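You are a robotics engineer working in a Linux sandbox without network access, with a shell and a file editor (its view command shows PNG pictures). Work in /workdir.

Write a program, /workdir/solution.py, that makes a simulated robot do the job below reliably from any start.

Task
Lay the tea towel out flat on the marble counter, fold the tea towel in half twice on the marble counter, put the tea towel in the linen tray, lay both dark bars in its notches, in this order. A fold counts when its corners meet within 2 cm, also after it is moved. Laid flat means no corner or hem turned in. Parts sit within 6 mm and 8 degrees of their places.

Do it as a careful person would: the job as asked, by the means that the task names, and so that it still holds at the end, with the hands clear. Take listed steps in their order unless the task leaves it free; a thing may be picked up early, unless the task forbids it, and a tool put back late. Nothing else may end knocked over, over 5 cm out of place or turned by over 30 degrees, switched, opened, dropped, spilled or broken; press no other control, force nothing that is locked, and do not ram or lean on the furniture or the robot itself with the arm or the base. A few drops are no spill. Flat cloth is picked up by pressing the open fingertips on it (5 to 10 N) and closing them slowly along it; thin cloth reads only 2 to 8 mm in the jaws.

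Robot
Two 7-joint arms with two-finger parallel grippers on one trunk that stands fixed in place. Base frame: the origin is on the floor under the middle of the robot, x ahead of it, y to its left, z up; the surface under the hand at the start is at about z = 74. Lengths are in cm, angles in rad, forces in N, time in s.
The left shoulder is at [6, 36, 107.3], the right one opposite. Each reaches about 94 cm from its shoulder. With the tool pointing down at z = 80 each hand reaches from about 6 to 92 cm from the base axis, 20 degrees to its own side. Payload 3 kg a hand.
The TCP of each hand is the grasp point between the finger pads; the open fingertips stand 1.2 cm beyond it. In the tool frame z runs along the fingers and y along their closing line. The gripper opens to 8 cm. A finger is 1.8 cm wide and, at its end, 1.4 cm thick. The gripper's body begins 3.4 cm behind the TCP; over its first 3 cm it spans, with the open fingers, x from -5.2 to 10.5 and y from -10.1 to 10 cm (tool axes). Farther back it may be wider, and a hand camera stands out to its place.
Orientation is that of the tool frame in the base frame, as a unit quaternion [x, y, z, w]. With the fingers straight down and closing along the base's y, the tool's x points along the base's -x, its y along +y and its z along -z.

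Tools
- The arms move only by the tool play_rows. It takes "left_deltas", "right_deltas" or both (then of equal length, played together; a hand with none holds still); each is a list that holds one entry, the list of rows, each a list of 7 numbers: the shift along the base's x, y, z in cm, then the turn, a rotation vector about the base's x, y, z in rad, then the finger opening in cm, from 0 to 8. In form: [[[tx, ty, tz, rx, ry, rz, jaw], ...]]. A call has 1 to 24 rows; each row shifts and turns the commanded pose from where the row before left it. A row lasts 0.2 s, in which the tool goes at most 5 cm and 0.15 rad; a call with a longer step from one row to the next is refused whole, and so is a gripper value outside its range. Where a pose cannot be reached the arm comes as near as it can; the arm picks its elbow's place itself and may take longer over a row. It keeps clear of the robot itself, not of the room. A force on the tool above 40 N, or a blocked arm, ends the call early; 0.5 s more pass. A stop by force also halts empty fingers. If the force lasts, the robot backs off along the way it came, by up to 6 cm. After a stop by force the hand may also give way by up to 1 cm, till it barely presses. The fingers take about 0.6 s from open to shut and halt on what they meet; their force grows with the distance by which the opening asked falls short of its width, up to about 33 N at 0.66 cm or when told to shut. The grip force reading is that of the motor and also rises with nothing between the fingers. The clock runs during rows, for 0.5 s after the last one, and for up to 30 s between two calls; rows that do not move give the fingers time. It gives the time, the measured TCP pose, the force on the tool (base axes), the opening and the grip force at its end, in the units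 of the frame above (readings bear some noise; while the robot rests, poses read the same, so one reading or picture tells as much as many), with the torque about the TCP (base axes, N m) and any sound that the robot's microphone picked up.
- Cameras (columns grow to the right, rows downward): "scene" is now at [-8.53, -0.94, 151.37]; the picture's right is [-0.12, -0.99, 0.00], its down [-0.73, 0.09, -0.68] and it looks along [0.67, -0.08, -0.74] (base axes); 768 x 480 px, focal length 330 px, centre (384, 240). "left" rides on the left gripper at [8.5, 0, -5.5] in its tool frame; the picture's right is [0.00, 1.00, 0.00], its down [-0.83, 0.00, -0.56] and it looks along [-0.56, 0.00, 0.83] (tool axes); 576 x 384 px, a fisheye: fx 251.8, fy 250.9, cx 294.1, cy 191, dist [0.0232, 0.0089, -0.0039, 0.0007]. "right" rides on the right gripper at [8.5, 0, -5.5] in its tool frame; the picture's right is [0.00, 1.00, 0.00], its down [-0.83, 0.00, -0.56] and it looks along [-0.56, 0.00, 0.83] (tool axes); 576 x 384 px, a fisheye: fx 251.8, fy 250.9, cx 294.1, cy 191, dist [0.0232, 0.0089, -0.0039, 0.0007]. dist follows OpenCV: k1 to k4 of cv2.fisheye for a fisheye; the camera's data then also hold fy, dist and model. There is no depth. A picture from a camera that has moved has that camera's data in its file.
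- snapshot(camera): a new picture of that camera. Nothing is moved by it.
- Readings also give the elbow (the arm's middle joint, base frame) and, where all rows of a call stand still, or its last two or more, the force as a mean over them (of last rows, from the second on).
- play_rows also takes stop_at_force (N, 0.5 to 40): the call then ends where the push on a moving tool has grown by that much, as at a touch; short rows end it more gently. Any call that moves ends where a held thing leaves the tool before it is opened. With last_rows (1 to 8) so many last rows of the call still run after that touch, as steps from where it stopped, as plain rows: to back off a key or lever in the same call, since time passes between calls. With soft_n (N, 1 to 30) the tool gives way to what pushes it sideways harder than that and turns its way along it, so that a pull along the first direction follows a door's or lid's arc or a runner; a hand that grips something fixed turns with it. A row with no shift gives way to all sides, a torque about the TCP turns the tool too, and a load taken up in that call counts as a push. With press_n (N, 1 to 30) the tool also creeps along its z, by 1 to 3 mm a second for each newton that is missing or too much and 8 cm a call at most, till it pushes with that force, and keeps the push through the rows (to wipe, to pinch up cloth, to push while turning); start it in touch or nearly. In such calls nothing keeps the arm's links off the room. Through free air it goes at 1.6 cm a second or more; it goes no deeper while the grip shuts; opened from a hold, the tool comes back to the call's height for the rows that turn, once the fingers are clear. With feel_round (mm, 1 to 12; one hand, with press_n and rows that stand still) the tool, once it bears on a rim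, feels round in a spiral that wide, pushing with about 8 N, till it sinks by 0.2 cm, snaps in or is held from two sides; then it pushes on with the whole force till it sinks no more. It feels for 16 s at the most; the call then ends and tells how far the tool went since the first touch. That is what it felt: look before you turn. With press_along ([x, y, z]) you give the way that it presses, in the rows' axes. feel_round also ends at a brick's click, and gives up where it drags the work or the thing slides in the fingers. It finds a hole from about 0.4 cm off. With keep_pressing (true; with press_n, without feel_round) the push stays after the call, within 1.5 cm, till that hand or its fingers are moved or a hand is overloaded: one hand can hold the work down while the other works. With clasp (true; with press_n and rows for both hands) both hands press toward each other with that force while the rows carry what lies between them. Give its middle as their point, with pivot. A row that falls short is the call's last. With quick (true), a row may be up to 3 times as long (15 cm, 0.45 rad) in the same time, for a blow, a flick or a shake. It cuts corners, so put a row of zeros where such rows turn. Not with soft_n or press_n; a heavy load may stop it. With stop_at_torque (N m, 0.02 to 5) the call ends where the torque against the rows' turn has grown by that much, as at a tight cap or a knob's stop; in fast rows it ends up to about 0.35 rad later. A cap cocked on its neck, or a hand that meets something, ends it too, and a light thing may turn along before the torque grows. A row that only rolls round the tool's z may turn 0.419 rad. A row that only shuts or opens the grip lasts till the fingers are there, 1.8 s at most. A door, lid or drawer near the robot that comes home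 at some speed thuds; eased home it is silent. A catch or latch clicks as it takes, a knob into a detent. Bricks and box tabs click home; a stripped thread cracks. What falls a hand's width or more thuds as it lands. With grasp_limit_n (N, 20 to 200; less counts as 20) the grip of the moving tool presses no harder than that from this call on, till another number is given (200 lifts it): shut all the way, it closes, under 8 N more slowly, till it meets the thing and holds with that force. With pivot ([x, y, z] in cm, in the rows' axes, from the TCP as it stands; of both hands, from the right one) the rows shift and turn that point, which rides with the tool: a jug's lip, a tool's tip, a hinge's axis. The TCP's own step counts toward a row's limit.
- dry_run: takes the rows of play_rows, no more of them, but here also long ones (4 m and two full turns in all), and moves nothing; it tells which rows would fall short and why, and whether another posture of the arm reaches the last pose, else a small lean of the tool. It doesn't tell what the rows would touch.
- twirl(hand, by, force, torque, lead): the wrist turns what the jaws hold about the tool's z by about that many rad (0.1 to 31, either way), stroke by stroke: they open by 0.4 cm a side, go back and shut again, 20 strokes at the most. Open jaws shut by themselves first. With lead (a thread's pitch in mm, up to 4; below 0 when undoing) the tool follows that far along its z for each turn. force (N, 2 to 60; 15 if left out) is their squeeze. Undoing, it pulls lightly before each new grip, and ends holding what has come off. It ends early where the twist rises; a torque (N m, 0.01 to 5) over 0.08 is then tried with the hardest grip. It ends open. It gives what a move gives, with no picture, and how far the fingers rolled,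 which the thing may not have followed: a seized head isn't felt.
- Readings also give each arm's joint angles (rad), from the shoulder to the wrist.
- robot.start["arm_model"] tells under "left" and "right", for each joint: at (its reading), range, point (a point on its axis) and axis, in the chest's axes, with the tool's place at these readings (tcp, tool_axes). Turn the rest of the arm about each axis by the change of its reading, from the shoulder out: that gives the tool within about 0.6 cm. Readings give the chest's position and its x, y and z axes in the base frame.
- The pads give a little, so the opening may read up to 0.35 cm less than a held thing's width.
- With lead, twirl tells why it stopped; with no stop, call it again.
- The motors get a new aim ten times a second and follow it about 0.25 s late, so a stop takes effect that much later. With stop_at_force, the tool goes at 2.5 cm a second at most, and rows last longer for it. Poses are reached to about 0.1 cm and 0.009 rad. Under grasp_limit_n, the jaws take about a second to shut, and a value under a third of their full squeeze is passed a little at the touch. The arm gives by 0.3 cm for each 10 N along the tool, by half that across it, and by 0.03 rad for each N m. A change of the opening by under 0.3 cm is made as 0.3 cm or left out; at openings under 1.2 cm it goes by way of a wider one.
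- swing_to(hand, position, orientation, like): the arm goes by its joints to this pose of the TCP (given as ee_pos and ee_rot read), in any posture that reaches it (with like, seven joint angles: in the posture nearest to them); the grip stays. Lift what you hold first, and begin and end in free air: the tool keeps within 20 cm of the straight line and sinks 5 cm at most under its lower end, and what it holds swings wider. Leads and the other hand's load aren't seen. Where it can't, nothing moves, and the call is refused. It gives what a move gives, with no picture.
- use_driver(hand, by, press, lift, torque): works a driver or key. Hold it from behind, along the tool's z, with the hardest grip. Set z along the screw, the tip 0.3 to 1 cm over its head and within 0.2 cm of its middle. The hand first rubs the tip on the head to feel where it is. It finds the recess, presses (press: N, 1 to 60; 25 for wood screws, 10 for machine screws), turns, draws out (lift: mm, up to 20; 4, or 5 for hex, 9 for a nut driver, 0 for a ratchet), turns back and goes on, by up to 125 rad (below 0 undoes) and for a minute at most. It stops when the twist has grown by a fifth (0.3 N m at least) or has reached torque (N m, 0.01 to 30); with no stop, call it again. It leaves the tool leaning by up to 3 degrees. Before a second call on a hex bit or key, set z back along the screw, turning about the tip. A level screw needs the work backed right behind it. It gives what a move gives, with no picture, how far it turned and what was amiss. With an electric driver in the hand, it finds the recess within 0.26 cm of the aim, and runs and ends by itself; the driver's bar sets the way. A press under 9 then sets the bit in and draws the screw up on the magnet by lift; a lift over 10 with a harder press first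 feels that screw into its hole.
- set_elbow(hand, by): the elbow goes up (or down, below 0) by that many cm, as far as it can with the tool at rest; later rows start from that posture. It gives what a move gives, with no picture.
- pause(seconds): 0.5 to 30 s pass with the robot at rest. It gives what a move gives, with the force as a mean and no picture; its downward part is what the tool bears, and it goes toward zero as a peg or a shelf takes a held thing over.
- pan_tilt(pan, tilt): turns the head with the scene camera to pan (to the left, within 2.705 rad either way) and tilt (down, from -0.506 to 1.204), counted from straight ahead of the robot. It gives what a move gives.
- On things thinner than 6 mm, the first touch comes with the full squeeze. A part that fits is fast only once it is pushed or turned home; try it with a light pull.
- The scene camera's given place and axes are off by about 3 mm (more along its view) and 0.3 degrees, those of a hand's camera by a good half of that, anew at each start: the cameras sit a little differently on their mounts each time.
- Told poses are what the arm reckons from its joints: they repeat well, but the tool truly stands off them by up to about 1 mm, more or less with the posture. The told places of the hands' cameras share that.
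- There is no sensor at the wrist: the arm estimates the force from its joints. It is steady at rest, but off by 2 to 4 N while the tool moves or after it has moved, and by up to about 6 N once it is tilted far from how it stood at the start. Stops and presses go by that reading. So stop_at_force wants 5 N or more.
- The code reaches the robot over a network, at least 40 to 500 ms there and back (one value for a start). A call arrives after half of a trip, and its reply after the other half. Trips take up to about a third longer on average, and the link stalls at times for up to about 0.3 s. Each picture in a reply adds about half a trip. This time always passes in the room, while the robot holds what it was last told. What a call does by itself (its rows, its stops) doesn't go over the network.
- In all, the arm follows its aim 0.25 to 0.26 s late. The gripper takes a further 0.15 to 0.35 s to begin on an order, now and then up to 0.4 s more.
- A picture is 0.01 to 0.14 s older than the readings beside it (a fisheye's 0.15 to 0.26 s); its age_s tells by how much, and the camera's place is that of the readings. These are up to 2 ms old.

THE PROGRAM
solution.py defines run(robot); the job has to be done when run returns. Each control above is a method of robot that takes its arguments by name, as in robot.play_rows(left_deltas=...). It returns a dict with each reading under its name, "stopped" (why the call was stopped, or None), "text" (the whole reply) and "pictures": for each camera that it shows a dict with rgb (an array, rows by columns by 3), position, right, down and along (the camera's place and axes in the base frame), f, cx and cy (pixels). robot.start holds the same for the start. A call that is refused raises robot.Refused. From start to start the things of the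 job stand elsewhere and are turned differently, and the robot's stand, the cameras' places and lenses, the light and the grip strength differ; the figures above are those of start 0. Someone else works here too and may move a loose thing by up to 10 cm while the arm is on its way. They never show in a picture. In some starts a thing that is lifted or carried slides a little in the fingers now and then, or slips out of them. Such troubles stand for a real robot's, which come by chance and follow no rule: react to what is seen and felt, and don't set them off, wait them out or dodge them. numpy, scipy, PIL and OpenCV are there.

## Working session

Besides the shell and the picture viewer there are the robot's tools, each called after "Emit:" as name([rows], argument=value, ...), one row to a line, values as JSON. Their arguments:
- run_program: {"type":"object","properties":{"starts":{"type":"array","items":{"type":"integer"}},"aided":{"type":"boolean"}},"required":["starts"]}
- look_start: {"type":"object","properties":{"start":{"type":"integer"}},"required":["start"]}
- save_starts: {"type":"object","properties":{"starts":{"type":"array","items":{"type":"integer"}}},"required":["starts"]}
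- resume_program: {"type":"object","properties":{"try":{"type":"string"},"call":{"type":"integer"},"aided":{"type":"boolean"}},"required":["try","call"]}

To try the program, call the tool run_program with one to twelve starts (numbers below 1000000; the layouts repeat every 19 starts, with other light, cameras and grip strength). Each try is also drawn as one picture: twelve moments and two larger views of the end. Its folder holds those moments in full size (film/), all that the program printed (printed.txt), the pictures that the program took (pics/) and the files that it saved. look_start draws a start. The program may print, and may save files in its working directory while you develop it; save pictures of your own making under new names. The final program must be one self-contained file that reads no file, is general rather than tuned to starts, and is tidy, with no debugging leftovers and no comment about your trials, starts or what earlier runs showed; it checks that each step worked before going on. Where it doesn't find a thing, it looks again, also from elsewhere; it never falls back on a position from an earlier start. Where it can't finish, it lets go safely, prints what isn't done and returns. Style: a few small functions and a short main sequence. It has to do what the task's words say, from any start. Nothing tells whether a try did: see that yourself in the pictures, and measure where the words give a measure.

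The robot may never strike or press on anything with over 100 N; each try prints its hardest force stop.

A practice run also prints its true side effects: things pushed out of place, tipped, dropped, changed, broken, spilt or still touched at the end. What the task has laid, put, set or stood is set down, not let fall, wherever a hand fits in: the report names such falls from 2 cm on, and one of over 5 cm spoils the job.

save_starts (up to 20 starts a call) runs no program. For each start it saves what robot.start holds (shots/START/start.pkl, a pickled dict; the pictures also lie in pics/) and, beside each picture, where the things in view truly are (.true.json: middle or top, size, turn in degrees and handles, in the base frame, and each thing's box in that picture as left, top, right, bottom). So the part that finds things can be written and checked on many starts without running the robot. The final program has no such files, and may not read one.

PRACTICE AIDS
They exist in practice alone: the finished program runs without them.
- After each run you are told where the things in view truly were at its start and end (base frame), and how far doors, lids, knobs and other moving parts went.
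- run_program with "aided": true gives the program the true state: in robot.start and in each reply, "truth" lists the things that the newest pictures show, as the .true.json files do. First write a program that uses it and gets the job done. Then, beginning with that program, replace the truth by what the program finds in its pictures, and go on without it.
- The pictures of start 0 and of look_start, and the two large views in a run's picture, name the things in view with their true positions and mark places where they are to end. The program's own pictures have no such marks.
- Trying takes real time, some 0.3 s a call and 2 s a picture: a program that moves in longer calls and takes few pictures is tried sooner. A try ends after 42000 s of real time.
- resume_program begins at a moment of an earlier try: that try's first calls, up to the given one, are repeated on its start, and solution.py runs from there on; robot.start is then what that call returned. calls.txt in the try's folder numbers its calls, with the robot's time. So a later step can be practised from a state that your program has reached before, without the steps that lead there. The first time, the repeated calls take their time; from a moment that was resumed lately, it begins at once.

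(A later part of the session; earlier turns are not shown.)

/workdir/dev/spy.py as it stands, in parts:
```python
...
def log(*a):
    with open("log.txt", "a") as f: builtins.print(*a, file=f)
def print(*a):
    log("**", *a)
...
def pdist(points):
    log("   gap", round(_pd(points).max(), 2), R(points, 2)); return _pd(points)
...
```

```bash
cd /workdir && cat dev/story.py | head -50; for r in 83 84 86 88; do python dev/story.py $r 40 | cut -c1-420; done
```

```text
import sys,re,glob,numpy as np
# one line a try: the sequence of steps with outcomes
def errs(T,k):
    d=lambda a,b: np.linalg.norm(T[a]-T[b])
    if k==1: return f'{d(0,3):.1f},{d(1,2):.1f}'
    return f'{max(d(a,b) for a in range(4) for b in range(a)):.1f}'
sel=sys.argv[3:] 
for d in sorted(glob.glob(f'runs/{int(sys.argv[1]):03d}_start*'),key=lambda s:int(s.split('start')[1])):
    if sel and d.split('start')[1] not in sel: continue
    L=open(d+'/log.txt').read().split('\n'); T=None; out=[]; last=''; pend=None
    for i,l in enumerate(L):
        if l.startswith('      T'): T=np.array(eval(l.split()[1])); op=l.split()[2]
        elif l.startswith('**'):
            m=re.sub(r'np\.float64|array','',l[3:]); out.append('{'+(m[-70:] if 'Error' in m or 'Trouble' in m else re.sub('^[^:]*: (the )?','',m)[:int(sys.argv[2]) if len(sys.argv)>2 else 30])+'}')
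        elif l.startswith('   fit_sheet'): out.append(f"U{l.split()[2]}@{n}({op})")
        elif l.startswith('   lies_on_top False'): out.append('under')
        elif l.startswith('   variant'): out.append('v'+l.split()[1])
        elif l.startswith('   bar_shift'): out.append('shift'+l.split()[1])
        elif l.startswith('   in_order') and 'overview' not in last:
            k=1 if 'fold_once' in last or 'fold_again>slide' in last else 2
            out.append(f"{'strip' if k==1 else 'tray' if 'stowed' in last else 'pack'}{n}={errs(T,k)}")
        elif l[:1].isdigit():
            n,t,who=l.split()[:3]
            if re.search(r'pinch>grip(>shift)?$',who):
                s=''
                for h,p,o in re.findall(r' ([LR])(\[[^]]*\]) F\S+ o([\d.]+)',l):
                    p=np.array(eval(p)); k=np.linalg.norm(T-p,axis=1).argmin(); s+=f'{h}c{k}({np.linalg.norm((T[k]-p)[:2]):.0f},{o})' if 'fold' not in who else f'{h}{o}'
                out.append(f"{n}{'tail' if 'tail' in who else ''}:{s}")
            for w,c in (('trail','~'),('lay_diagonal','△'),('lay_flat','LAY'),('square_up','SQUARE'),('pinch_flap','FLAP'),('fetch_towel','FETCH'),('draw_in','DRAW'),('fetch_bar>stroke','DRAG'),('smooth','SMOOTH'),('fold_once','F1'),('fold_again','F2'),('put_in_tray','STOW'),('take_bar','BAR')):
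                if w in who and w not in last: out.append(c)
            if 'STOP' in l and 'feel' not in who: out.append(f"!{n}:{l.split('STOP')[1].split(':')[-1][:22]}")
            last=who
    print(d[9:].replace('start','s'),t,' '.join(out))
s342 [0] 19:Lc0(2,0.45) ~ 29tail:Rc2(3,0.61) △ 43:Rc1(2,0.26) LAY U0.70@54(0.98) U0.73@62(0.95) F1 69:L0.46R0.51 F2 STOW pack91=2.3 pack98=2.3 tray115=2.3 {The towel lies folded in the tray, under}
s343 [0] 19:Lc0(2,0.16) ~ 29tail:Rc2(4,0.54) △ 43:Rc1(1,0.16) LAY U0.81@54(0.97) U0.98@62(0.95) U1.14@70(0.95) F1 77:L0.2R0.28 F2 STOW pack94=1.6 pack101=1.8 tray118=1.6 {The towel lies folded in the tray, under}
s344 [0] 19:Lc0(2,0.21) ~ 29tail:Rc2(3,0.53) △ 49:Lc3(2,0.23) ~ !58: the held thing left t 59tail:Rc1(2,0.51) △ 73:Rc2(2,0.23) LAY U1.01@84(0.98) U1.02@92(0.94) F1 99:L0.25R0.37 F2 STOW pack116=1.5 pack123=2.1 tray140=1.1 {The towel lies folded in the tray, under}
s345 [0] 19:Lc0(2,0.23) ~ 29tail:Rc1(2,0.96) △ 49:Lc3(1,0.53) ~ 59tail:Rc1(1,0.69) △ 73:Rc2(1,0.23) LAY U0.67@84(0.97) U0.66@92(0.96) F1 99:L0.56R0.59 F2 STOW pack126=2.4 pack133=2.2 tray150=2.3 {The towel lies folded in the tray, under}
s346 [0] 19:Lc0(2,0.25) ~ 29tail:Rc2(2,0.81) △ 43:Rc1(2,0.34) LAY U0.85@54(0.98) U0.86@62(0.97) U0.82@70(0.96) F1 77:L0.62R0.22 F2 STOW pack94=1.7 pack101=1.7 tray118=1.6 {The towel lies folded in the tray, under}
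s347 [0] 19:Lc0(2,0.23) ~ 29tail:Rc2(3,0.3) △ 43:Rc1(2,0.23) LAY U0.79@54(0.98) U0.74@62(0.95) F1 69:L0.27R0.23 F2 STOW pack86=1.1 pack93=1.6 tray110=1.2 {The towel lies folded in the tray, under}
s348 [0] 21:Lc0(1,0.0) 25:Lc0(0,0.17) ~ 35tail:Rc2(4,0.7) △ 49:Rc1(1,0.61) LAY U0.77@60(0.97) U1.35@68(0.95) SMOOTH U0.58@81(0.97) U0.60@89(0.96) U0.59@97(0.96) F1 104:L0.46R0.61 F2 STOW pack121=1.5 pack128=2.0 tray145=1.5 {The towel lies folded in the tray, under}
s351 [0] DRAW 24:Lc0(2,0.29) ~ 34tail:Rc2(3,0.39) △ DRAW 59:Lc3(1,0.2) ~ !68: the held thing left t 69tail:Rc1(3,0.68) △ 83:Rc2(2,0.24) LAY U0.35@94(0.95) U0.41@102(0.93) F1 109:L0.23R0.23 F2 STOW pack126=2.1 pack133=2.8 pack140=2.6 tray157=1.4 {The towel lies folded in the tray, under}
s354 [0] DRAW 24:Lc0(2,0.41) ~ 34tail:Rc2(4,0.31) △ 48:Rc1(2,0.31) LAY U0.68@59(0.98) U0.86@67(0.96) F1 74:L0.2R0.27 F2 STOW pack96=2.4 pack103=2.5 pack110=2.4 tray127=2.2 {The towel lies folded in the tray, under}
s355 [565] 19:Lc0(1,0.23) ~ 29tail:Rc2(4,0.59) △ 43:Rc1(1,0.26) LAY U3.66@55(0.92) SMOOTH U3.67@68(0.91) 75:Lc0(2,0.46)Rc1(1,0.26) LAY U2.15@87(0.94) SMOOTH U3.47@100(0.91) 107:Lc0(2,0.23) ~ 117tail:Rc2(3,0.49) △ 131:Rc1(1,0.26) LAY U2.63@143(0.93) SMOOTH U2.15@156(0.91) 163:Lc0(2,0.46)Rc1(1,0.26) LAY U2.21@176(0.95) SMOOTH U2.49@189(0.9) 196:Lc0(2,0.23) ~ 206tail:Rc2(3,0.49) △ 220:Rc1(1,0.23) LAY {towel is not laid 
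s357 [0] 19:Lc0(2,0.22) ~ 29tail:Rc2(8,0.59) △ 43:Rc1(2,0.25) LAY U0.76@55(0.97) U0.69@63(0.95) U0.70@71(0.95) F1 78:L0.66R0.46 F2 STOW pack100=1.7 pack107=1.7 tray124=1.9 {The towel lies folded in the tray, under}
s359 [0] DRAW 24:Lc0(2,0.23) ~ 34tail:Rc2(3,0.83) △ 48:Rc1(2,0.29) LAY U0.52@59(0.98) U0.74@67(0.95) F1 74:L0.44R0.21 F2 STOW pack91=1.3 pack98=1.7 tray115=1.1 {The towel lies folded in the tray, under}
s361 [270] 19:Lc0(2,0.36) ~ 29tail:Rc2(3,0.65) △ 43:Rc1(1,0.23) LAY U0.70@54(0.98) U1.01@62(0.95) F1 69:L0.42R0.52 F2 STOW pack92=1.5 pack99=2.1 tray116=1.8 pack120=1.8 {The towel lies folded in the tray, under}
s362 [316] 19:Lc0(2,0.23) ~ 29tail:Rc2(4,0.27) △ 49:Lc3(2,0.23) ~ 59tail:Rc1(5,0.49) △ 73:Rc2(2,0.23) LAY U0.64@84(0.98) U0.68@92(0.96) F1 99:L0.23R0.23 F2 STOW pack117=1.9 pack124=2.3 tray141=1.8 pack145=1.8 {The towel lies folded in the tray, under}
s364 [462] 19:Lc0(1,0.65) ~ 29tail:Rc2(3,0.36) △ 43:Rc1(2,0.58) LAY U1.08@54(0.98) SMOOTH U0.96@67(0.98) U0.69@75(0.95) F1 82:L0.22R0.4 F2 {its corners do not meet} 108:L0.25R0.4 LAY U0.57@119(0.98) U0.73@127(0.96) F1 134:L0.32R0.54 F2 STOW pack152=1.5 pack159=1.6 tray176=1.4 pack180=1.4 {The towel lies folded in the tray, under}
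s366 [323] 19:Lc0(2,0.58) ~ 29tail:Rc2(3,0.54) △ 43:Rc1(2,0.26) LAY U1.78@54(0.96) SMOOTH U0.73@67(0.99) U0.73@75(0.95) F1 82:L0.22R0.22 F2 STOW pack100=1.2 pack107=1.5 tray124=1.3 pack128=1.3 {The towel lies folded in the tray, under}
s367 [585] FLAP 27:Lc1(5,0.57) ~ ~ 42tail:Rc3(1,0.78) △ 60:Lc3(1,0.22) ~ 70tail:Rc1(2,0.29) !70: the force on the tool △ under 90:Lc0(2,0.35) ~ 100tail:Rc2(3,0.25) △ 114:Rc1(1,0.42) LAY U0.89@125(0.99) U0.90@133(0.95) F1 140:L0.41R0.24 F2 {its corners do not meet} 171:L0.32R0.24 LAY U0.71@182(0.99) U0.70@190(0.96) SQUARE U0.74@198(0.97) U0.72@206(0.97) F1 213:L0.22R0.41 F2 STOW pack231=2.1 pack238=2.6 tray255=2.0 pac
s368 [2135] DRAW 24:Lc0(2,0.24) ~ 34tail:Rc2(3,0.7) △ 54:Lc3(1,0.32) ~ 64tail:Rc2(5,0.45) △ U8.47@77(0.82) DRAW 91:Lc3(1,0.35) ~ 101tail:Rc1(3,0.38) △ 115:Rc2(1,0.77) LAY U7.36@126(0.87) SMOOTH U5.34@141(0.88) DRAW 154:Lc3(1,0.21) ~ 164tail:Rc1(3,0.84) △ FLAP 188:Lc3(1,0.35) !188: the force on the tool ~ ~ 203tail:Rc2(4,0.28) △ U9.00@214(0.72) FLAP 223:Lc3(1,0.45) ~ 233tail:Rc1(0,0.49) △ 251:Lc0(2,0.24) ~ 261tail:Rc2
s370 [272] DRAW 24:Lc0(2,0.26) ~ 34tail:Rc2(3,0.78) △ 48:Rc1(2,0.3) LAY U1.31@59(0.93) U1.22@67(0.93) F1 74:L0.45R0.35 F2 STOW pack92=1.1 pack99=1.7 tray116=1.4 pack120=1.4 {The towel lies folded in the tray, under}
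s371 [394] 19:Lc0(2,0.25) ~ 29tail:Rc2(3,0.62) △ 49:Lc3(1,0.65) ~ 59tail:Rc1(3,0.4) △ 73:Rc2(2,0.25) LAY U0.70@84(1.0) U0.91@92(0.96) F1 99:L0.43R0.28 F2 STOW pack117=1.4 pack124=1.6 tray141=1.2 pack145=1.2 {The towel lies folded in the tray, under}
s374 [356] 19:Lc0(2,0.23) ~ 29tail:Rc2(3,1.19) △ 49:Lc3(2,0.46) ~ 59tail:Rc1(3,0.52) △ 73:Rc2(1,0.26) LAY U0.61@84(1.0) U0.82@92(0.95) SQUARE U0.64@100(0.96) U0.66@108(0.95) F1 115:L0.55R0.46 F2 STOW pack133=1.8 pack140=2.0 tray157=1.6 pack161=1.6 {The towel lies folded in the tray, under}
s375 [324] DRAW 24:Lc0(2,0.4) ~ 34tail:Rc2(3,0.32) △ 48:Rc1(2,0.36) LAY U2.18@59(0.97) SMOOTH U0.72@72(0.98) U1.00@80(0.95) F1 87:L0.24R0.24 F2 STOW pack105=1.8 pack112=2.2 tray129=1.8 pack133=1.8 {The towel lies folded in the tray, under}
s376 [298] 19:Lc0(2,0.24) ~ 30tail:Rc2(3,0.32) △ 44:Rc1(1,0.34) LAY U0.95@55(0.98) U0.83@63(0.94) SQUARE U1.22@71(0.96) U0.69@79(0.95) F1 86:L0.21R0.46 F2 STOW pack104=1.6 pack111=2.1 tray128=1.1 pack132=1.1 {The towel lies folded in the tray, under}
s393 [313] 19:Lc0(1,0.23) ~ 29tail:Rc2(4,0.43) △ 43:Rc1(2,0.26) LAY U0.74@54(0.99) SQUARE U0.79@62(0.99) U0.90@70(0.95) F1 77:L0.65R0.6 F2 STOW pack100=1.8 pack107=2.1 tray124=1.6 pack128=1.6 {The towel lies folded in the tray, under}
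s400 [0] 19:Lc0(2,0.26) ~ 29tail:Rc2(3,0.73) △ 43:Rc1(1,0.73) LAY U1.05@54(0.96) U1.14@62(0.94) U0.94@70(0.94) F1 77:L0.3R0.26 F2 STOW pack94=2.0 pack101=2.4 tray118=2.2 {The towel lies folded in the tray, under}
s406 [0] DRAW 24:Lc0(1,0.17) ~ 34tail:Rc2(4,0.63) △ 48:Rc1(1,0.73) LAY !49: the held thing left t {stopped in row 3 (right hand): the held } 62:Lc3(1,0.49) ~ 72tail:Rc1(3,0.2) △ 86:Rc2(2,0.2) LAY U1.37@97(0.99) SMOOTH U1.12@111(0.99) U1.02@119(0.94) F1 126:L0.36R0.23 F2 STOW pack143=2.1 pack150=2.6 tray167=2.6 {The towel lies folded in the tray, under}
s408 [0] DRAW 24:Lc0(1,0.23) ~ 34tail:Rc2(2,0.42) △ 48:Rc1(2,0.3) LAY U1.55@59(0.93) U1.36@67(0.91) F1 74:L0.23R0.3 F2 STOW pack91=1.5 pack98=2.4 tray115=1.6 {The towel lies folded in the tray, under}
s412 [0] 19:Lc0(2,0.23) ~ 29tail:Rc2(4,0.52) △ 43:Rc1(1,0.26) LAY U0.61@54(0.98) U1.01@62(0.94) F1 69:L0.21R0.39 F2 STOW pack86=1.4 pack93=1.5 tray110=1.4 {The towel lies folded in the tray, under}
s419 [0] 19:Lc0(2,0.0) 23:Lc0(1,0.24) ~ 33tail:Rc2(3,0.57) △ 47:Rc1(1,0.84) LAY U1.22@58(0.98) SMOOTH U0.60@71(0.98) U0.64@79(0.94) F1 86:L0.22R0.66 F2 STOW pack103=1.8 pack110=2.1 tray127=1.2 {The towel lies folded in the tray, under}
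s425 [0] DRAW 24:Lc0(2,0.24) ~ 34tail:Rc2(4,0.3) △ 48:Rc1(2,0.24) LAY U0.94@59(0.97) U0.92@67(0.95) F1 74:L0.22R0.54 F2 STOW pack91=1.8 pack98=1.9 tray115=2.0 {The towel lies folded in the tray, under}
s427 [0] DRAW 24:Lc0(2,0.15) ~ 34tail:Rc2(3,0.34) △ 48:Rc1(2,0.23) LAY U0.93@59(0.94) U1.07@67(0.91) F1 74:L0.42R0.46 F2 STOW pack91=1.7 pack98=2.1 tray115=1.2 {The towel lies folded in the tray, under}
s438 [0] 19:Lc0(2,0.26) ~ !28: the held thing left t 29tail:Rc2(4,0.4) △ 43:Rc1(2,0.4) LAY U0.87@54(0.98) U0.88@62(0.96) F1 69:L0.56R0.23 F2 STOW pack86=1.6 pack93=1.6 tray110=1.5 {The towel lies folded in the tray, under}
s444 [0] DRAW 24:Lc0(2,0.22) ~ 34tail:Rc2(4,0.29) △ 48:Rc1(2,0.27) LAY U2.41@59(0.97) SMOOTH U0.58@73(0.99) U0.62@81(0.95) F1 88:L0.24R0.22 F2 STOW pack105=1.2 pack112=1.7 tray129=1.4 {The towel lies folded in the tray, under}
s446 [0] DRAW !23: the held thing left t 24:Lc0(2,0.15) ~ 34tail:Rc2(4,0.45) △ DRAW 59:Lc3(1,0.42) ~ 69tail:Rc1(3,0.24) △ 83:Rc2(2,0.21) LAY U0.55@94(0.97) U0.81@102(0.93) F1 109:L0.21R0.21 F2 STOW pack126=1.6 pack133=2.0 tray150=5.2 {towel does not lie neatly in the tray} pack160=5.2 FLAP FETCH !171: the held thing left t 172:Rc0(10,0.51) {towel has to come back to its place} DRAW 195:Lc0(1,0.21) ~ 205tail:Rc2(3,0.4
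s463 [406] DRAW 24:Lc0(2,0.33) ~ 34tail:Rc2(4,0.47) △ 48:Rc1(1,0.27) LAY U2.45@59(0.96) SMOOTH U0.89@73(0.99) U1.76@81(0.94) SMOOTH U1.08@96(0.96) U1.73@104(0.95) DRAW FLAP 120:Lc1(2,0.23) ~ 130tail:Rc3(3,0.22) △ {towel is not laid flat} 151:Lc0(1,0.2) ~ 161tail:Rc2(2,0.7) △ {towel does not show} {towel does not show} {towel is not folded and in the tray, and}
s482 [0] DRAW 24:Lc0(2,0.62) ~ 34tail:Rc2(3,0.38) △ 48:Rc1(1,0.43) LAY U0.82@59(0.98) U1.25@67(0.94) SMOOTH U0.71@82(0.98) U0.77@90(0.96) U0.80@98(0.96) F1 105:L0.6R0.41 F2 {its corners do not meet} 130:L0.0R0.5 134:L0.0 138:L0.0 {pinch caught no cloth} 152:Lc3(16,0.46) ~ ~ !166: the held thing left t 167tail:Rc1(8,0.76) △ FLAP !192: the held thing left t 193:Lc1(3,0.7) ~ ~ 208tail:Rc0(3,0.32) △ pack221=50.3 228:Lc1(
s494 [0] 19:Lc0(2,0.26) ~ 29tail:Rc2(3,0.63) △ 43:Rc1(2,0.25) LAY U0.57@54(0.99) U0.78@63(0.96) F1 70:L0.34R0.6 F2 {its corners do not meet} 95:L0.39R0.35 LAY U3.60@106(0.92) SMOOTH U0.63@121(1.0) U0.68@130(0.96) F1 137:L0.43R0.28 F2 STOW pack154=0.9 pack168=1.5 tray185=1.0 BAR DRAG BAR shift0.13 shift0.05 {The towel lies folded in the tray, under}
s500 [1787] 21:Lc3(6,0.55) ~ ~ 36tail:Rc1(3,0.22) △ {test slip} FLAP 64:Lc3(1,0.67) ~ {towel does not show} FLAP !91: the held thing left t 92:Lc3(1,0.78) ~ ~ 107tail:Rc2(3,0.52) △ FLAP 133:Lc1(4,0.59) ~ ~ 148tail:Rc3(1,0.63) △ pack160=36.6 167:Lc0(1,0.26) ~ 177tail:Rc2(3,0.37) △ under 197:Lc1(2,0.74) ~ ~ 212tail:Rc3(8,0.48) △ 232:Lc2(2,0.81) ~ 242tail:Rc0(3,0.3) △ 256:Rc3(1,0.41) LAY U3.76@267(0.98) SMOOTH {towel is
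s501 [1106] DRAW 25:Lc0(2,0.26) ~ 35tail:Rc2(2,0.4) △ 49:Rc1(2,0.28) LAY {test slip} FLAP 81:Lc3(6,0.8) ~ ~ 96tail:Rc0(4,0.36) △ 114:Lc1(2,0.2) ~ 124tail:Rc3(4,0.36) △ 144:Lc2(3,0.0) 148:Lc2(2,0.48) ~ !149: the held thing left t {stopped in row 3 (left hand): the held t} 162:Lc2(2,0.4) ~ 172tail:Rc0(4,0.8) △ 186:Rc3(1,0.24) LAY pack198=57.3 U1.11@198(0.98) U1.05@207(0.94) F1 214:L0.6R0.68 F2 {its corners do not meet}
s502 [0] 19:Lc0(2,0.34) ~ 29tail:Rc2(3,0.78) △ 43:Rc1(1,0.27) LAY U0.94@54(0.98) U0.74@63(0.95) SQUARE U0.83@72(0.95) U0.69@81(0.96) F1 {test slip} U0.71@91(0.96) U0.75@100(0.95) F1 107:L0.27R0.58 F2 STOW pack124=1.3 pack138=1.8 tray155=1.2 BAR {something is in the fingers' way} DRAG BAR BAR shift0.1 shift-0.03 {The towel lies folded in the tray, under}
s503 [0] DRAW 25:Lc0(2,0.21) ~ 35tail:Rc2(4,0.57) △ 49:Rc1(2,0.21) LAY U2.02@60(0.94) SMOOTH U0.71@75(0.95) U1.33@84(0.92) F1 91:L0.34R0.31 F2 STOW pack108=1.1 pack122=1.7 tray139=1.3 BAR BAR shift-0.25 shift0.48 BAR shift-0.25 shift0.05 {The towel lies folded in the tray, under}
s505 [0] 19:Lc0(2,0.19) ~ 29tail:Rc2(3,0.64) △ 49:Lc3(2,0.22) ~ 59tail:Rc1(2,0.42) △ 73:Rc2(1,0.29) LAY U0.66@84(0.99) U0.88@93(0.94) F1 100:L0.22R0.26 F2 STOW pack117=1.6 pack131=2.1 tray148=1.4 BAR BAR shift-0.03 shift0.03 {The towel lies folded in the tray, under}
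s507 [0] 19:Lc0(1,0.27) ~ 29tail:Rc2(3,0.27) △ 43:Rc1(2,0.23) LAY U0.66@54(0.98) U0.76@63(0.95) F1 70:L0.53R0.42 F2 STOW pack92=1.5 pack106=1.9 tray123=1.7 BAR BAR shift-0.15 shift-0.25 {The towel lies folded in the tray, under}
s509 [0] 19:Lc0(2,0.22) ~ 29tail:Rc2(3,0.39) △ 49:Lc3(1,0.19) ~ 59tail:Rc1(5,0.0) 63tail:Rc1(8,0.0) 67tail:Rc2(8,0.0) 74tail:Rc1(6,0.0) 78tail:Rc2(5,0.0) 82tail:Rc2(6,0.19) △ 102:Lc0(2,0.26) ~ ~ !116: the held thing left t 117tail:Rc1(1,0.84) △ FLAP 143:Lc2(4,0.35) ~ 153tail:Rc0(4,0.35) △ pack165=56.7 172:Lc3(2,0.44) ~ 182tail:Rc1(3,0.33) △ under 202:Lc0(2,0.19) ~ 212tail:Rc2(1,0.32) △ 226:Rc1(2,0.23) LAY U0.74@237(0
s510 [0] 19:Lc0(2,0.69) ~ 29tail:Rc2(3,0.69) △ 43:Rc1(1,0.21) LAY U0.79@54(0.99) U1.14@63(0.95) F1 70:L0.55R0.25 F2 STOW pack87=1.7 pack101=1.8 tray118=1.7 BAR BAR shift0.13 shift0.05 {The towel lies folded in the tray, under}
s514 [0] 19:Lc0(2,0.25) ~ 29tail:Rc2(3,0.59) △ 43:Rc1(1,0.56) LAY U0.65@54(0.99) U0.91@63(0.95) F1 70:L0.41R0.49 F2 {its corners do not meet} 95:L0.25R0.36 LAY DRAW !114: the force on the tool 123:Lc3(2,0.2) ~ 134tail:Rc1(3,0.2) △ 148:Rc2(1,0.4) LAY pack160=53.7 U3.31@160(0.91) SMOOTH U3.40@175(0.93) SMOOTH U3.29@190(0.93) DRAW FLAP 208:Lc2(3,0.29) ~ 218tail:Rc0(7,0.23) △ 236:Lc3(2,0.25) ~ 246tail:Rc1(3,0.52) △ under
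s520 [0] DRAW 25:Lc0(2,0.22) ~ 35tail:Rc2(4,0.31) △ 49:Rc1(2,0.27) LAY U1.38@60(0.95) SMOOTH U0.74@76(0.97) U0.88@85(0.96) F1 92:L0.29R0.34 F2 STOW pack109=1.7 pack123=2.0 tray140=1.6 BAR BAR shift0.15 shift-0.18 {The towel lies folded in the tray, under}
s539 [0] DRAW 25:Lc0(2,0.35) ~ 35tail:Rc2(3,0.54) △ 49:Rc1(2,0.25) LAY U0.75@60(0.99) U1.22@69(0.95) F1 76:L0.22R0.22 F2 STOW pack93=1.4 pack107=1.8 tray124=1.5 BAR BAR shift-0.08 shift-0.03 {The towel lies folded in the tray, under}
```

```bash
cd /workdir && cat > dev/trq.py <<'E'
import sys,glob,numpy as np
from scipy.spatial.distance import pdist
np.set_printoptions(precision=1,suppress=True,linewidth=200,formatter={'float':lambda v:'%+.1f'%v})
rows=[]
for run in sys.argv[1:]:
  for d in sorted(glob.glob(f'runs/{int(run):03d}_start*')):
    for l in open(d+'/log.txt'):
        w=l.split()
        if l.startswith('   flat'): reds=''.join(w[2:])
        if l.startswith('   peek swing'): S=np.array(eval(w[2]))
        if l.startswith('      Y'): Y=eval(w[1])
        if l.startswith('   peek tray'):
            P=np.array(eval(w[2]))
            # tray frame: corner outward is (-x,+y); swing frame: corner outward (-x,-y); long side along y at the swing, along x in the tray
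            Q=P-P[0]; Q=np.c_[-Q[:,1],Q[:,0],Q[:,2]]
            S0=S-S[0]
            if pdist(P).max()<4: rows.append((d[5:],reds,S0,Q,pdist(P).max(),['fr-nr','fr-nl','fr-fl','nr-nl','nr-fl','nl-fl'][pdist(P).argmax()]))
for r in rows: print(r[0],r[1],'swing',*r[2][1:],' tray',*r[3][1:],'%.1f'%r[4],r[5])
for f in ('(1,0)','(1,1)'):
    S=np.array([r[2] for r in rows if r[1]==f]);Q=np.array([r[3] for r in rows if r[1]==f])
    print(f,len(S));print(' swing',*np.median(S,0)[1:],'sd',*S.std(0)[1:]);print(' tray ',*np.median(Q,0)[1:],'sd',*Q.std(0)[1:]);print(' diff ',*np.median(Q-S,0)[1:],'sd',*(Q-S).std(0)[1:])
E
python dev/trq.py 82 83 84 86 88
```

```text
082_start324 (1,0) swing [+0.1 -0.2 +0.1] [-0.1 -0.6 +0.8] [-0.1 +0.2 +1.4]  tray [+0.2 -0.2 +0.2] [+0.2 -0.2 +0.9] [+0.3 +0.6 +1.5] 1.6 fr-fl
082_start326 (1,0) swing [-0.2 +0.0 +0.1] [-0.5 +0.1 +0.1] [-0.3 +0.5 +1.6]  tray [+0.1 +0.1 +0.2] [-0.0 +0.3 +0.3] [+0.2 +1.0 +1.6] 1.9 fr-fl
082_start328 (1,0) swing [-0.1 -0.2 +0.2] [+0.4 -0.8 +0.7] [+0.0 +0.4 +1.0]  tray [-0.1 -0.1 +0.3] [+0.8 -0.4 +0.9] [+0.6 +0.7 +1.1] 1.4 fr-fl
082_start330 (1,1) swing [-0.2 -0.3 +0.7] [-0.1 +2.3 +1.1] [-0.3 +0.7 +1.3]  tray [-0.3 -0.4 +1.1] [+0.1 +1.8 +1.2] [+0.1 +0.7 +1.5] 2.2 nr-nl
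082_start334 (1,0) swing [-0.1 -0.4 +0.1] [-0.6 +0.0 +0.4] [-0.6 -0.1 +0.9]  tray [+0.1 -0.2 +0.2] [-0.1 +0.4 +0.6] [-0.1 +0.6 +1.1] 1.3 fr-fl
082_start336 (1,0) swing [-0.1 -0.1 +0.1] [-0.7 -0.1 +0.1] [-0.6 +0.6 +1.6]  tray [+0.4 +0.0 +0.2] [-0.1 +0.1 +0.2] [-0.4 +0.9 +1.5] 1.8 fr-fl
082_start338 (1,1) swing [-0.2 -0.2 +0.8] [-0.4 +2.2 +0.2] [-0.6 +0.2 +1.3]  tray [+0.1 +0.0 +0.6] [-0.0 +1.9 +0.3] [+0.2 +0.9 +1.2] 1.9 nr-nl
082_start339 (1,0) swing [-0.6 -0.1 +0.3] [-0.7 +0.3 +0.8] [-0.9 +0.6 +0.9]  tray [-0.2 -0.2 +0.3] [-0.0 +0.5 +0.9] [-0.2 +0.8 +1.0] 1.3 fr-fl
082_start341 (1,1) swing [-0.5 -0.5 +0.2] [-0.9 +1.0 +0.7] [-1.1 +0.4 +1.0]  tray [-0.2 -0.2 +0.4] [-0.5 +1.2 +0.7] [-0.3 +0.8 +1.1] 1.5 fr-nl
083_start342 (1,0) swing [+0.2 -0.1 +0.1] [+1.2 -1.2 +0.1] [+0.1 +0.3 +1.5]  tray [-0.1 +0.1 +0.1] [+1.5 -0.9 +0.2] [+0.5 +0.8 +1.3] 2.3 nl-fl
083_start343 (1,0) swing [+0.1 +0.2 +0.4] [-0.1 -0.6 +0.5] [-0.1 +0.2 +1.6]  tray [+0.2 +0.1 +0.5] [+0.2 -0.4 +0.6] [+0.3 +0.3 +1.5] 1.6 fr-fl
083_start344 (1,1) swing [-0.1 -0.6 +0.1] [-0.5 -0.3 +0.9] [-0.6 -0.6 +1.1]  tray [+0.1 -0.1 +0.1] [-0.0 +0.3 +1.0] [+0.1 +0.2 +1.1] 1.1 fr-fl
083_start345 (1,1) swing [-0.1 -0.5 +0.8] [+0.2 +1.9 +0.4] [+0.0 +0.3 +0.7]  tray [+0.2 -0.2 +0.9] [+1.1 +1.9 +0.4] [+1.1 +0.9 +0.9] 2.3 nr-nl
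083_start346 (1,0) swing [-0.1 +0.1 +0.2] [+0.4 -1.2 +0.2] [-0.5 +0.1 +0.7]  tray [-0.0 +0.3 +0.3] [+0.6 -0.7 +0.5] [+0.1 +0.8 +0.9] 1.6 nl-fl
083_start347 (1,0) swing [+0.1 -0.2 +0.1] [-0.3 -0.9 +0.5] [-0.1 -0.3 +0.8]  tray [+0.1 +0.0 +0.2] [+0.2 -0.5 +0.9] [+0.4 +0.2 +1.1] 1.2 fr-fl
083_start348 (1,0) swing [-0.4 +0.4 +0.5] [-0.2 -0.6 +0.4] [-0.4 +0.3 +1.4]  tray [-0.2 +0.5 +0.4] [+0.2 -0.2 +0.5] [+0.3 +0.6 +1.3] 1.5 fr-fl
083_start351 (1,1) swing [+0.0 -0.5 +0.2] [+0.4 +0.3 +1.4] [+0.3 -0.6 +2.0]  tray [-0.2 -0.6 +0.2] [-0.0 -0.2 +1.2] [-0.0 -0.6 +1.3] 1.4 fr-fl
083_start354 (1,0) swing [+0.2 -0.1 +0.1] [+0.8 -1.6 +0.0] [-0.1 -0.1 +1.4]  tray [+0.4 -0.2 +0.1] [+1.4 -1.6 +0.2] [+0.9 +0.1 +1.5] 2.2 nl-fl
083_start357 (1,0) swing [+0.0 +0.0 +0.2] [+0.0 -0.4 +0.7] [-1.2 +0.9 +0.6]  tray [-0.0 +0.2 +0.1] [+0.3 +0.1 +0.9] [-0.5 +1.6 +0.8] 1.9 fr-fl
083_start359 (1,0) swing [+0.0 +0.0 +0.2] [+0.1 -1.3 +0.3] [-0.2 -0.3 +0.7]  tray [+0.1 +0.1 +0.2] [+0.4 -0.8 +0.7] [+0.3 +0.2 +1.0] 1.1 fr-nl
084_start361 (1,0) swing [-0.1 +0.0 +0.1] [+0.5 -0.7 +0.5] [+0.4 +0.2 +1.4]  tray [-0.0 +0.0 +0.2] [+1.0 -0.2 +0.6] [+0.9 +0.6 +1.4] 1.8 fr-fl
084_start361 (1,0) swing [-0.1 +0.0 +0.1] [+0.5 -0.7 +0.5] [+0.4 +0.2 +1.4]  tray [-0.1 +0.1 +0.1] [+1.0 -0.3 +0.5] [+0.8 +0.6 +1.3] 1.6 fr-fl
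084_start362 (1,1) swing [+0.2 -1.0 +0.0] [-0.6 +0.4 +1.0] [-0.6 -0.2 +1.5]  tray [+0.6 -0.7 +0.1] [+0.1 +0.7 +1.2] [+0.1 +0.2 +1.3] 1.8 nr-nl
084_start362 (1,1) swing [+0.2 -1.0 +0.0] [-0.6 +0.4 +1.0] [-0.6 -0.2 +1.5]  tray [+0.6 -0.7 +0.1] [+0.1 +0.7 +1.2] [+0.1 +0.2 +1.3] 1.8 nr-nl
084_start364 (1,0) swing [-0.2 -0.4 +0.2] [+0.4 -1.2 +0.7] [-0.4 -0.1 +0.9]  tray [-0.2 -0.3 +0.2] [+0.6 -0.7 +0.5] [+0.1 +0.6 +0.8] 1.4 nl-fl
084_start364 (1,0) swing [-0.2 -0.4 +0.2] [+0.4 -1.2 +0.7] [-0.4 -0.1 +0.9]  tray [-0.2 -0.2 +0.2] [+0.6 -0.7 +0.5] [+0.1 +0.6 +0.8] 1.4 nl-fl
084_start366 (1,0) swing [-0.1 -0.1 +0.2] [+0.0 -1.2 +0.3] [+0.0 -0.5 +0.8]  tray [+0.1 +0.0 +0.2] [+0.8 -0.7 +0.7] [+0.7 +0.0 +1.1] 1.3 fr-fl
084_start366 (1,0) swing [-0.1 -0.1 +0.2] [+0.0 -1.2 +0.3] [+0.0 -0.5 +0.8]  tray [+0.1 +0.0 +0.2] [+0.8 -0.7 +0.6] [+0.7 +0.0 +1.0] 1.2 fr-fl
084_start367 (1,0) swing [+0.4 -0.4 +0.8] [-0.6 -0.2 +1.0] [-0.3 +0.5 +2.0]  tray [+0.4 -0.4 +0.9] [-0.2 +0.1 +1.0] [+0.1 +0.9 +1.8] 2.0 fr-fl
084_start367 (1,0) swing [+0.4 -0.4 +0.8] [-0.6 -0.2 +1.0] [-0.3 +0.5 +2.0]  tray [+0.4 -0.3 +0.9] [-0.1 +0.2 +0.9] [+0.1 +0.8 +1.7] 1.9 fr-fl
084_start370 (1,0) swing [+0.1 +0.4 +0.2] [-0.2 -0.6 +0.4] [-0.3 +0.3 +0.8]  tray [+0.1 +0.3 +0.2] [-0.0 -0.3 +0.7] [+0.1 +0.7 +1.2] 1.4 fr-fl
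084_start370 (1,0) swing [+0.1 +0.4 +0.2] [-0.2 -0.6 +0.4] [-0.3 +0.3 +0.8]  tray [+0.1 +0.3 +0.2] [-0.0 -0.2 +0.5] [+0.1 +0.7 +1.0] 1.2 fr-fl
084_start371 (1,1) swing [-0.1 -0.3 +0.2] [-0.2 +0.4 +0.7] [-0.2 -0.2 +1.4]  tray [+0.2 -0.2 +0.1] [+0.2 +0.5 +0.8] [+0.4 +0.2 +1.1] 1.2 fr-fl
084_start371 (1,1) swing [-0.1 -0.3 +0.2] [-0.2 +0.4 +0.7] [-0.2 -0.2 +1.4]  tray [+0.2 -0.2 +0.2] [+0.2 +0.5 +0.6] [+0.5 +0.3 +1.0] 1.2 fr-fl
084_start374 (1,1) swing [-0.1 -0.6 +0.1] [+0.6 -1.0 +0.7] [-0.1 -1.2 +1.2]  tray [+0.3 -0.3 +0.0] [+1.1 -0.8 +0.8] [+0.8 -0.7 +1.1] 1.6 fr-nl
084_start374 (1,1) swing [-0.1 -0.6 +0.1] [+0.6 -1.0 +0.7] [-0.1 -1.2 +1.2]  tray [+0.3 -0.3 +0.0] [+1.0 -0.7 +0.8] [+0.8 -0.7 +1.1] 1.5 fr-fl
084_start375 (1,0) swing [+0.2 +0.2 +0.2] [-0.5 +0.3 +0.3] [-0.3 +0.9 +1.5]  tray [+0.1 -0.1 +0.2] [-0.1 +0.5 +0.3] [+0.2 +1.1 +1.4] 1.8 fr-fl
084_start375 (1,0) swing [+0.2 +0.2 +0.2] [-0.5 +0.3 +0.3] [-0.3 +0.9 +1.5]  tray [+0.1 +0.0 +0.1] [-0.1 +0.5 +0.3] [+0.2 +1.1 +1.3] 1.7 fr-fl
084_start376 (1,0) swing [-0.4 -0.3 +0.1] [-0.6 -1.3 +0.7] [-0.6 -0.4 +0.9]  tray [-0.0 +0.0 +0.2] [-0.0 -0.7 +0.9] [+0.1 +0.2 +1.1] 1.1 fr-nl
084_start376 (1,0) swing [-0.4 -0.3 +0.1] [-0.6 -1.3 +0.7] [-0.6 -0.4 +0.9]  tray [-0.0 -0.1 +0.2] [-0.0 -0.7 +0.8] [+0.1 +0.2 +1.1] 1.1 fr-fl
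084_start393 (1,0) swing [-0.1 +0.0 +0.1] [+0.8 -0.8 +0.4] [-0.1 +0.4 +1.2]  tray [-0.1 +0.1 +0.1] [+0.9 -0.3 +0.5] [+0.4 +0.9 +1.3] 1.6 fr-fl
084_start393 (1,0) swing [-0.1 +0.0 +0.1] [+0.8 -0.8 +0.4] [-0.1 +0.4 +1.2]  tray [-0.1 +0.1 +0.1] [+1.0 -0.3 +0.4] [+0.5 +1.0 +1.3] 1.7 fr-fl
086_start400 (1,0) swing [+0.2 +0.2 +0.1] [-0.3 -0.2 +0.8] [+0.0 +0.5 +1.9]  tray [+0.2 +0.2 +0.2] [-0.0 +0.0 +0.8] [+0.7 +0.9 +1.9] 2.2 fr-fl
086_start406 (1,1) swing [-0.2 -0.2 +0.1] [+0.8 +1.4 +1.0] [+0.0 +0.0 +1.7]  tray [-1.5 -1.4 +0.3] [-0.5 +0.3 +1.4] [-1.2 -0.7 +2.2] 2.6 fr-fl
086_start408 (1,0) swing [+0.0 -0.1 +0.2] [+0.1 -0.6 +0.4] [-0.1 +0.6 +1.2]  tray [-0.0 -0.1 +0.2] [+0.3 -0.3 +0.7] [+0.3 +0.8 +1.4] 1.6 fr-fl
086_start412 (1,0) swing [+0.1 +0.0 +0.2] [+0.0 -1.2 +0.4] [-0.3 +0.0 +0.8]  tray [+0.2 +0.1 +0.2] [+0.3 -0.8 +0.7] [+0.3 +0.5 +1.2] 1.4 nl-fl
086_start419 (1,0) swing [-0.5 +0.5 +0.4] [-0.1 -0.4 +1.4] [-0.2 +0.5 +1.7]  tray [-0.4 +0.1 +0.4] [+0.1 -0.5 +0.8] [+0.1 +0.4 +1.1] 1.2 fr-fl
086_start425 (1,0) swing [-0.3 +0.2 +0.0] [+0.4 -1.1 +1.2] [-0.1 +0.3 +1.4]  tray [-0.2 +0.0 +0.0] [+0.3 -1.0 +1.6] [-0.3 +0.2 +1.6] 2.0 nr-nl
086_start427 (1,0) swing [+0.3 +0.6 +0.1] [+0.0 +0.1 +1.4] [-0.2 +0.4 +1.6]  tray [+0.1 +0.2 +0.2] [-0.1 +0.2 +0.7] [-0.0 +0.5 +1.1] 1.2 fr-fl
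086_start438 (1,0) swing [+0.1 +0.1 +0.2] [+0.4 -1.1 +0.3] [-0.4 +0.1 +0.9]  tray [-0.0 +0.1 +0.2] [+0.5 -0.6 +0.6] [-0.0 +0.7 +1.2] 1.5 nl-fl
086_start444 (1,0) swing [+0.2 +0.2 +0.2] [-0.2 +0.0 +0.7] [-0.2 +0.5 +1.0]  tray [-0.2 +0.0 +0.2] [-0.2 +0.1 +0.9] [-0.2 +0.7 +1.2] 1.4 fr-fl
086_start446 (1,1) swing [-0.1 -0.5 +0.1] [-0.2 +0.1 +0.9] [-0.4 -0.9 +1.2]  tray [-0.0 -0.4 +0.1] [+0.1 +0.1 +1.0] [+0.1 -0.4 +1.5] 1.6 fr-fl
086_start482 (0,0) swing [+0.1 -0.5 +0.8] [+0.1 +0.2 +1.5] [-0.3 -0.5 +2.3]  tray [-0.1 -0.3 +0.1] [+0.5 -0.1 +1.8] [+0.4 -0.3 +2.2] 2.3 fr-fl
088_start494 (1,0) swing [+0.0 -0.5 +0.1] [+0.1 -0.9 +0.2] [+0.0 -0.5 +0.5]  tray [+0.2 -0.3 +0.1] [+0.7 -0.5 +0.5] [+0.6 +0.0 +0.8] 1.0 fr-fl
088_start502 (1,0) swing [-0.1 -0.2 +0.5] [-0.5 -0.6 +0.7] [-0.3 -0.2 +1.2]  tray [-0.0 +0.0 +0.5] [-0.0 -0.3 +0.8] [+0.1 +0.3 +1.2] 1.2 fr-fl
088_start503 (1,0) swing [+0.0 +0.3 +0.2] [-0.2 +0.3 +0.4] [-0.2 +0.6 +0.9]  tray [+0.2 +0.2 +0.2] [+0.2 +0.3 +0.6] [+0.3 +0.7 +1.0] 1.3 fr-fl
088_start505 (1,1) swing [+0.1 -0.3 +0.9] [+0.4 +0.3 +1.2] [+0.1 -0.3 +1.6]  tray [+0.3 -0.3 +0.9] [+0.8 +0.3 +1.1] [+0.8 +0.1 +1.2] 1.4 fr-fl
088_start507 (1,0) swing [+0.0 +0.0 +0.2] [+1.0 -1.0 +0.4] [+0.4 +0.0 +1.2]  tray [-0.0 +0.1 +0.2] [+1.3 -0.6 +0.5] [+1.0 +0.3 +1.2] 1.6 fr-fl
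088_start509 (1,1) swing [-0.1 -0.2 +0.6] [+0.8 +3.0 +0.5] [-0.4 +0.1 +1.1]  tray [+0.1 +0.1 +1.0] [+1.3 +3.0 +0.5] [+0.2 +1.4 +0.7] 3.3 fr-nl
088_start510 (1,0) swing [-0.1 +0.1 +0.3] [+0.7 -1.2 -0.2] [-0.2 +0.1 +0.6]  tray [+0.1 +0.2 +0.2] [+1.0 -0.7 -0.2] [+0.5 +0.6 +0.7] 1.7 nl-fl
088_start514 (0,0) swing [+1.5 -0.9 +0.1] [-0.5 +1.7 +0.0] [-0.6 +0.3 +0.9]  tray [+1.5 -0.9 +0.1] [-0.3 +1.6 +0.2] [-0.1 +0.9 +1.3] 3.1 nr-nl
088_start520 (1,0) swing [+0.0 +0.1 +0.2] [+0.3 -0.3 +0.6] [+0.0 +0.7 +1.5]  tray [-0.1 +0.1 +0.1] [+0.4 -0.4 +0.7] [+0.2 +0.7 +1.3] 1.5 fr-fl
088_start539 (1,0) swing [+0.3 +0.1 +0.2] [+0.5 -0.6 +0.6] [+0.0 +0.6 +1.1]  tray [-0.2 -0.2 +0.1] [-0.2 -0.6 +0.2] [-0.8 +0.5 +0.9] 1.4 nl-fl
(1,0) 45
 swing [+0.0 +0.0 +0.2] [+0.0 -0.6 +0.4] [-0.2 +0.3 +1.2] sd [+0.2 +0.3 +0.2] [+0.5 +0.5 +0.3] [+0.3 +0.4 +0.4]
 tray  [+0.0 +0.0 +0.2] [+0.2 -0.3 +0.6] [+0.2 +0.6 +1.2] sd [+0.2 +0.2 +0.2] [+0.5 +0.5 +0.3] [+0.4 +0.3 +0.3]
 diff  [+0.0 +0.1 -0.0] [+0.3 +0.4 +0.1] [+0.5 +0.4 +0.1] sd [+0.2 +0.2 +0.1] [+0.3 +0.2 +0.2] [+0.3 +0.2 +0.2]
(1,1) 16
 swing [-0.1 -0.5 +0.2] [-0.1 +0.4 +0.8] [-0.2 -0.2 +1.3] sd [+0.2 +0.2 +0.3] [+0.5 +1.1 +0.3] [+0.3 +0.5 +0.3]
 tray  [+0.1 -0.3 +0.2] [+0.1 +0.5 +0.9] [+0.2 +0.2 +1.1] sd [+0.5 +0.3 +0.4] [+0.5 +1.0 +0.3] [+0.5 +0.6 +0.3]
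 diff  [+0.3 +0.2 -0.0] [+0.4 +0.1 +0.1] [+0.7 +0.5 -0.1] sd [+0.4 +0.4 +0.2] [+0.5 +0.4 +0.1] [+0.5 +0.4 +0.3]
```

```bash
cd /workdir && grep -H "^   flat\|^   peek\|^   fit_sheet\|^   skew\|^\*\*" runs/081_*/log.txt | sed 's/runs.081_start//; s/.log.txt://' | python -c "
import sys,numpy as np
for l in sys.stdin:
    w=l.split()
    if w[1]=='flat':
        S=np.array(eval(w[2])); fr,nr,nl,fl=S[:,:2]; ex=np.linalg.norm(nr-fl)-np.linalg.norm(nl-fr); print(w[0],''.join(w[3:]),'skew %.1f'%(ex*57/45/2),end=' ')
    if w[1]=='peek' and w[2]=='strip':
        P=np.array(eval(w[3])); print('L',(P[3]-P[2]).round(1)[:2],'R',(P[0]-P[1]).round(1)[:2])
"; cat dev/f9.py | head -40
```

```text
304 (1,0) skew 0.4 L [-0.1 -0.3] R [ 0.  -0.5]
306 (1,0) skew 1.2 L [0.1 0.3] R [0.1 0. ]
306 (1,0) skew 1.0 L [0.1 0.2] R [0.4 0. ]
307 (1,0) skew 1.1 L [0.3 0. ] R [ 0.4 -0.5]
307 (1,0) skew 1.2 L [0.2 0. ] R [ 0.2 -0.2]
309 (1,1) skew 0.7 L [-0.1  0.3] R [1.  0.3]
310 (1,0) skew 0.4 L [0.3 0. ] R [0.4 0.6]
310 (1,0) skew 1.5 L [0.2 0.3] R [0.1 0.1]
312 (1,0) skew 0.6 L [ 0.2 -0.2] R [ 0.5 -0.2]
314 (1,0) skew -0.4 L [ 1.4 -1.1] R [-0.4 -0.6]
315 (1,0) skew 0.7 L [0.2 0. ] R [-0.1 -0.6]
317 (1,0) skew 0.9 L [ 0.1 -0.1] R [0.1 0.1]
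319 (1,0) skew 1.0 L [0.4 0. ] R [0.4 0.1]
320 (1,0) skew 0.6 L [ 0.3 -0.3] R [ 0.3 -0.3]
322 (1,0) skew 0.2 L [ 0.2 -0.1] R [-0.2 -1. ]
TRIES, ROUNDS = 1, 7
def sweep(arms, width, beyond, dip, edge):
    widths, step = np.linspace(width, 1.4, round((width - 1.4) / 0.6) + 1, retstep=True)
    arms.jaw["left"] = width
    spot = over("left", Edge(edge.at + (width / 2 - beyond) * edge.inward, edge.along, edge.inward, dip), TOUCH)
    arms.move(left=[raised(spot, 90)])
    arms.touch_down(left=spot)
    arms.press(PUSH, left=[[*edge.inward * -step / 2, 0, 0, 0, 0, w] for w in widths[1:]])
    arms.grip(0, "left")
def fold_end(arms, strip, side, width, beyond, dip):
    across = left_of(unit(strip[0] - strip[1])) * -1
    start, end = [near + 8.5 * unit(far - near) for near, far in (strip[[0, 3]], strip[[1, 2]])][::side]
    along, end = unit(end - start), end - 0.5 * across
    at = lambda point, onward, z: pose(point + onward * along, z, heading(across))
    sweep(arms, width, beyond, dip, Edge(start, across, along))
    depth = (arms.at("left")[:2] - start) @ along
    arms.move(step=2.5, left=[at(start, depth + 3, 80)])
    arms.move(step=2.5, left=[at(start, depth + 9, 87), at(start, depth + 18, 90), at(end, -depth - 10, 86),
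                              at(end, -depth - 4, 81), at(end, -0.35 - depth, 77)])
    arms.release(8, "left")
    return end, along
VARIANTS = [(5.8, 1.5, 3), (6.6, 1.5, 2.5), (7.6, 1.5, 2)]
def trial(robot):
    arms = Arms(robot)
    site = survey(arms)
    for cycle in range(2):
        try:
            strip = fold_once(arms, site, spread(arms, site))
            v = (START + cycle) % 3
            log("   variant", v)
            side = 1 if reach("left", strip[[0, 3]].mean(0)) > 42 else -1
            end, along = fold_end(arms, strip, side, *VARIANTS[v])
            view(arms, site, "left", end - 11 * along - (2, 0), 98)
        except Trouble as trouble:
            print("Not done:", trouble)
            put_down(arms, site)
```

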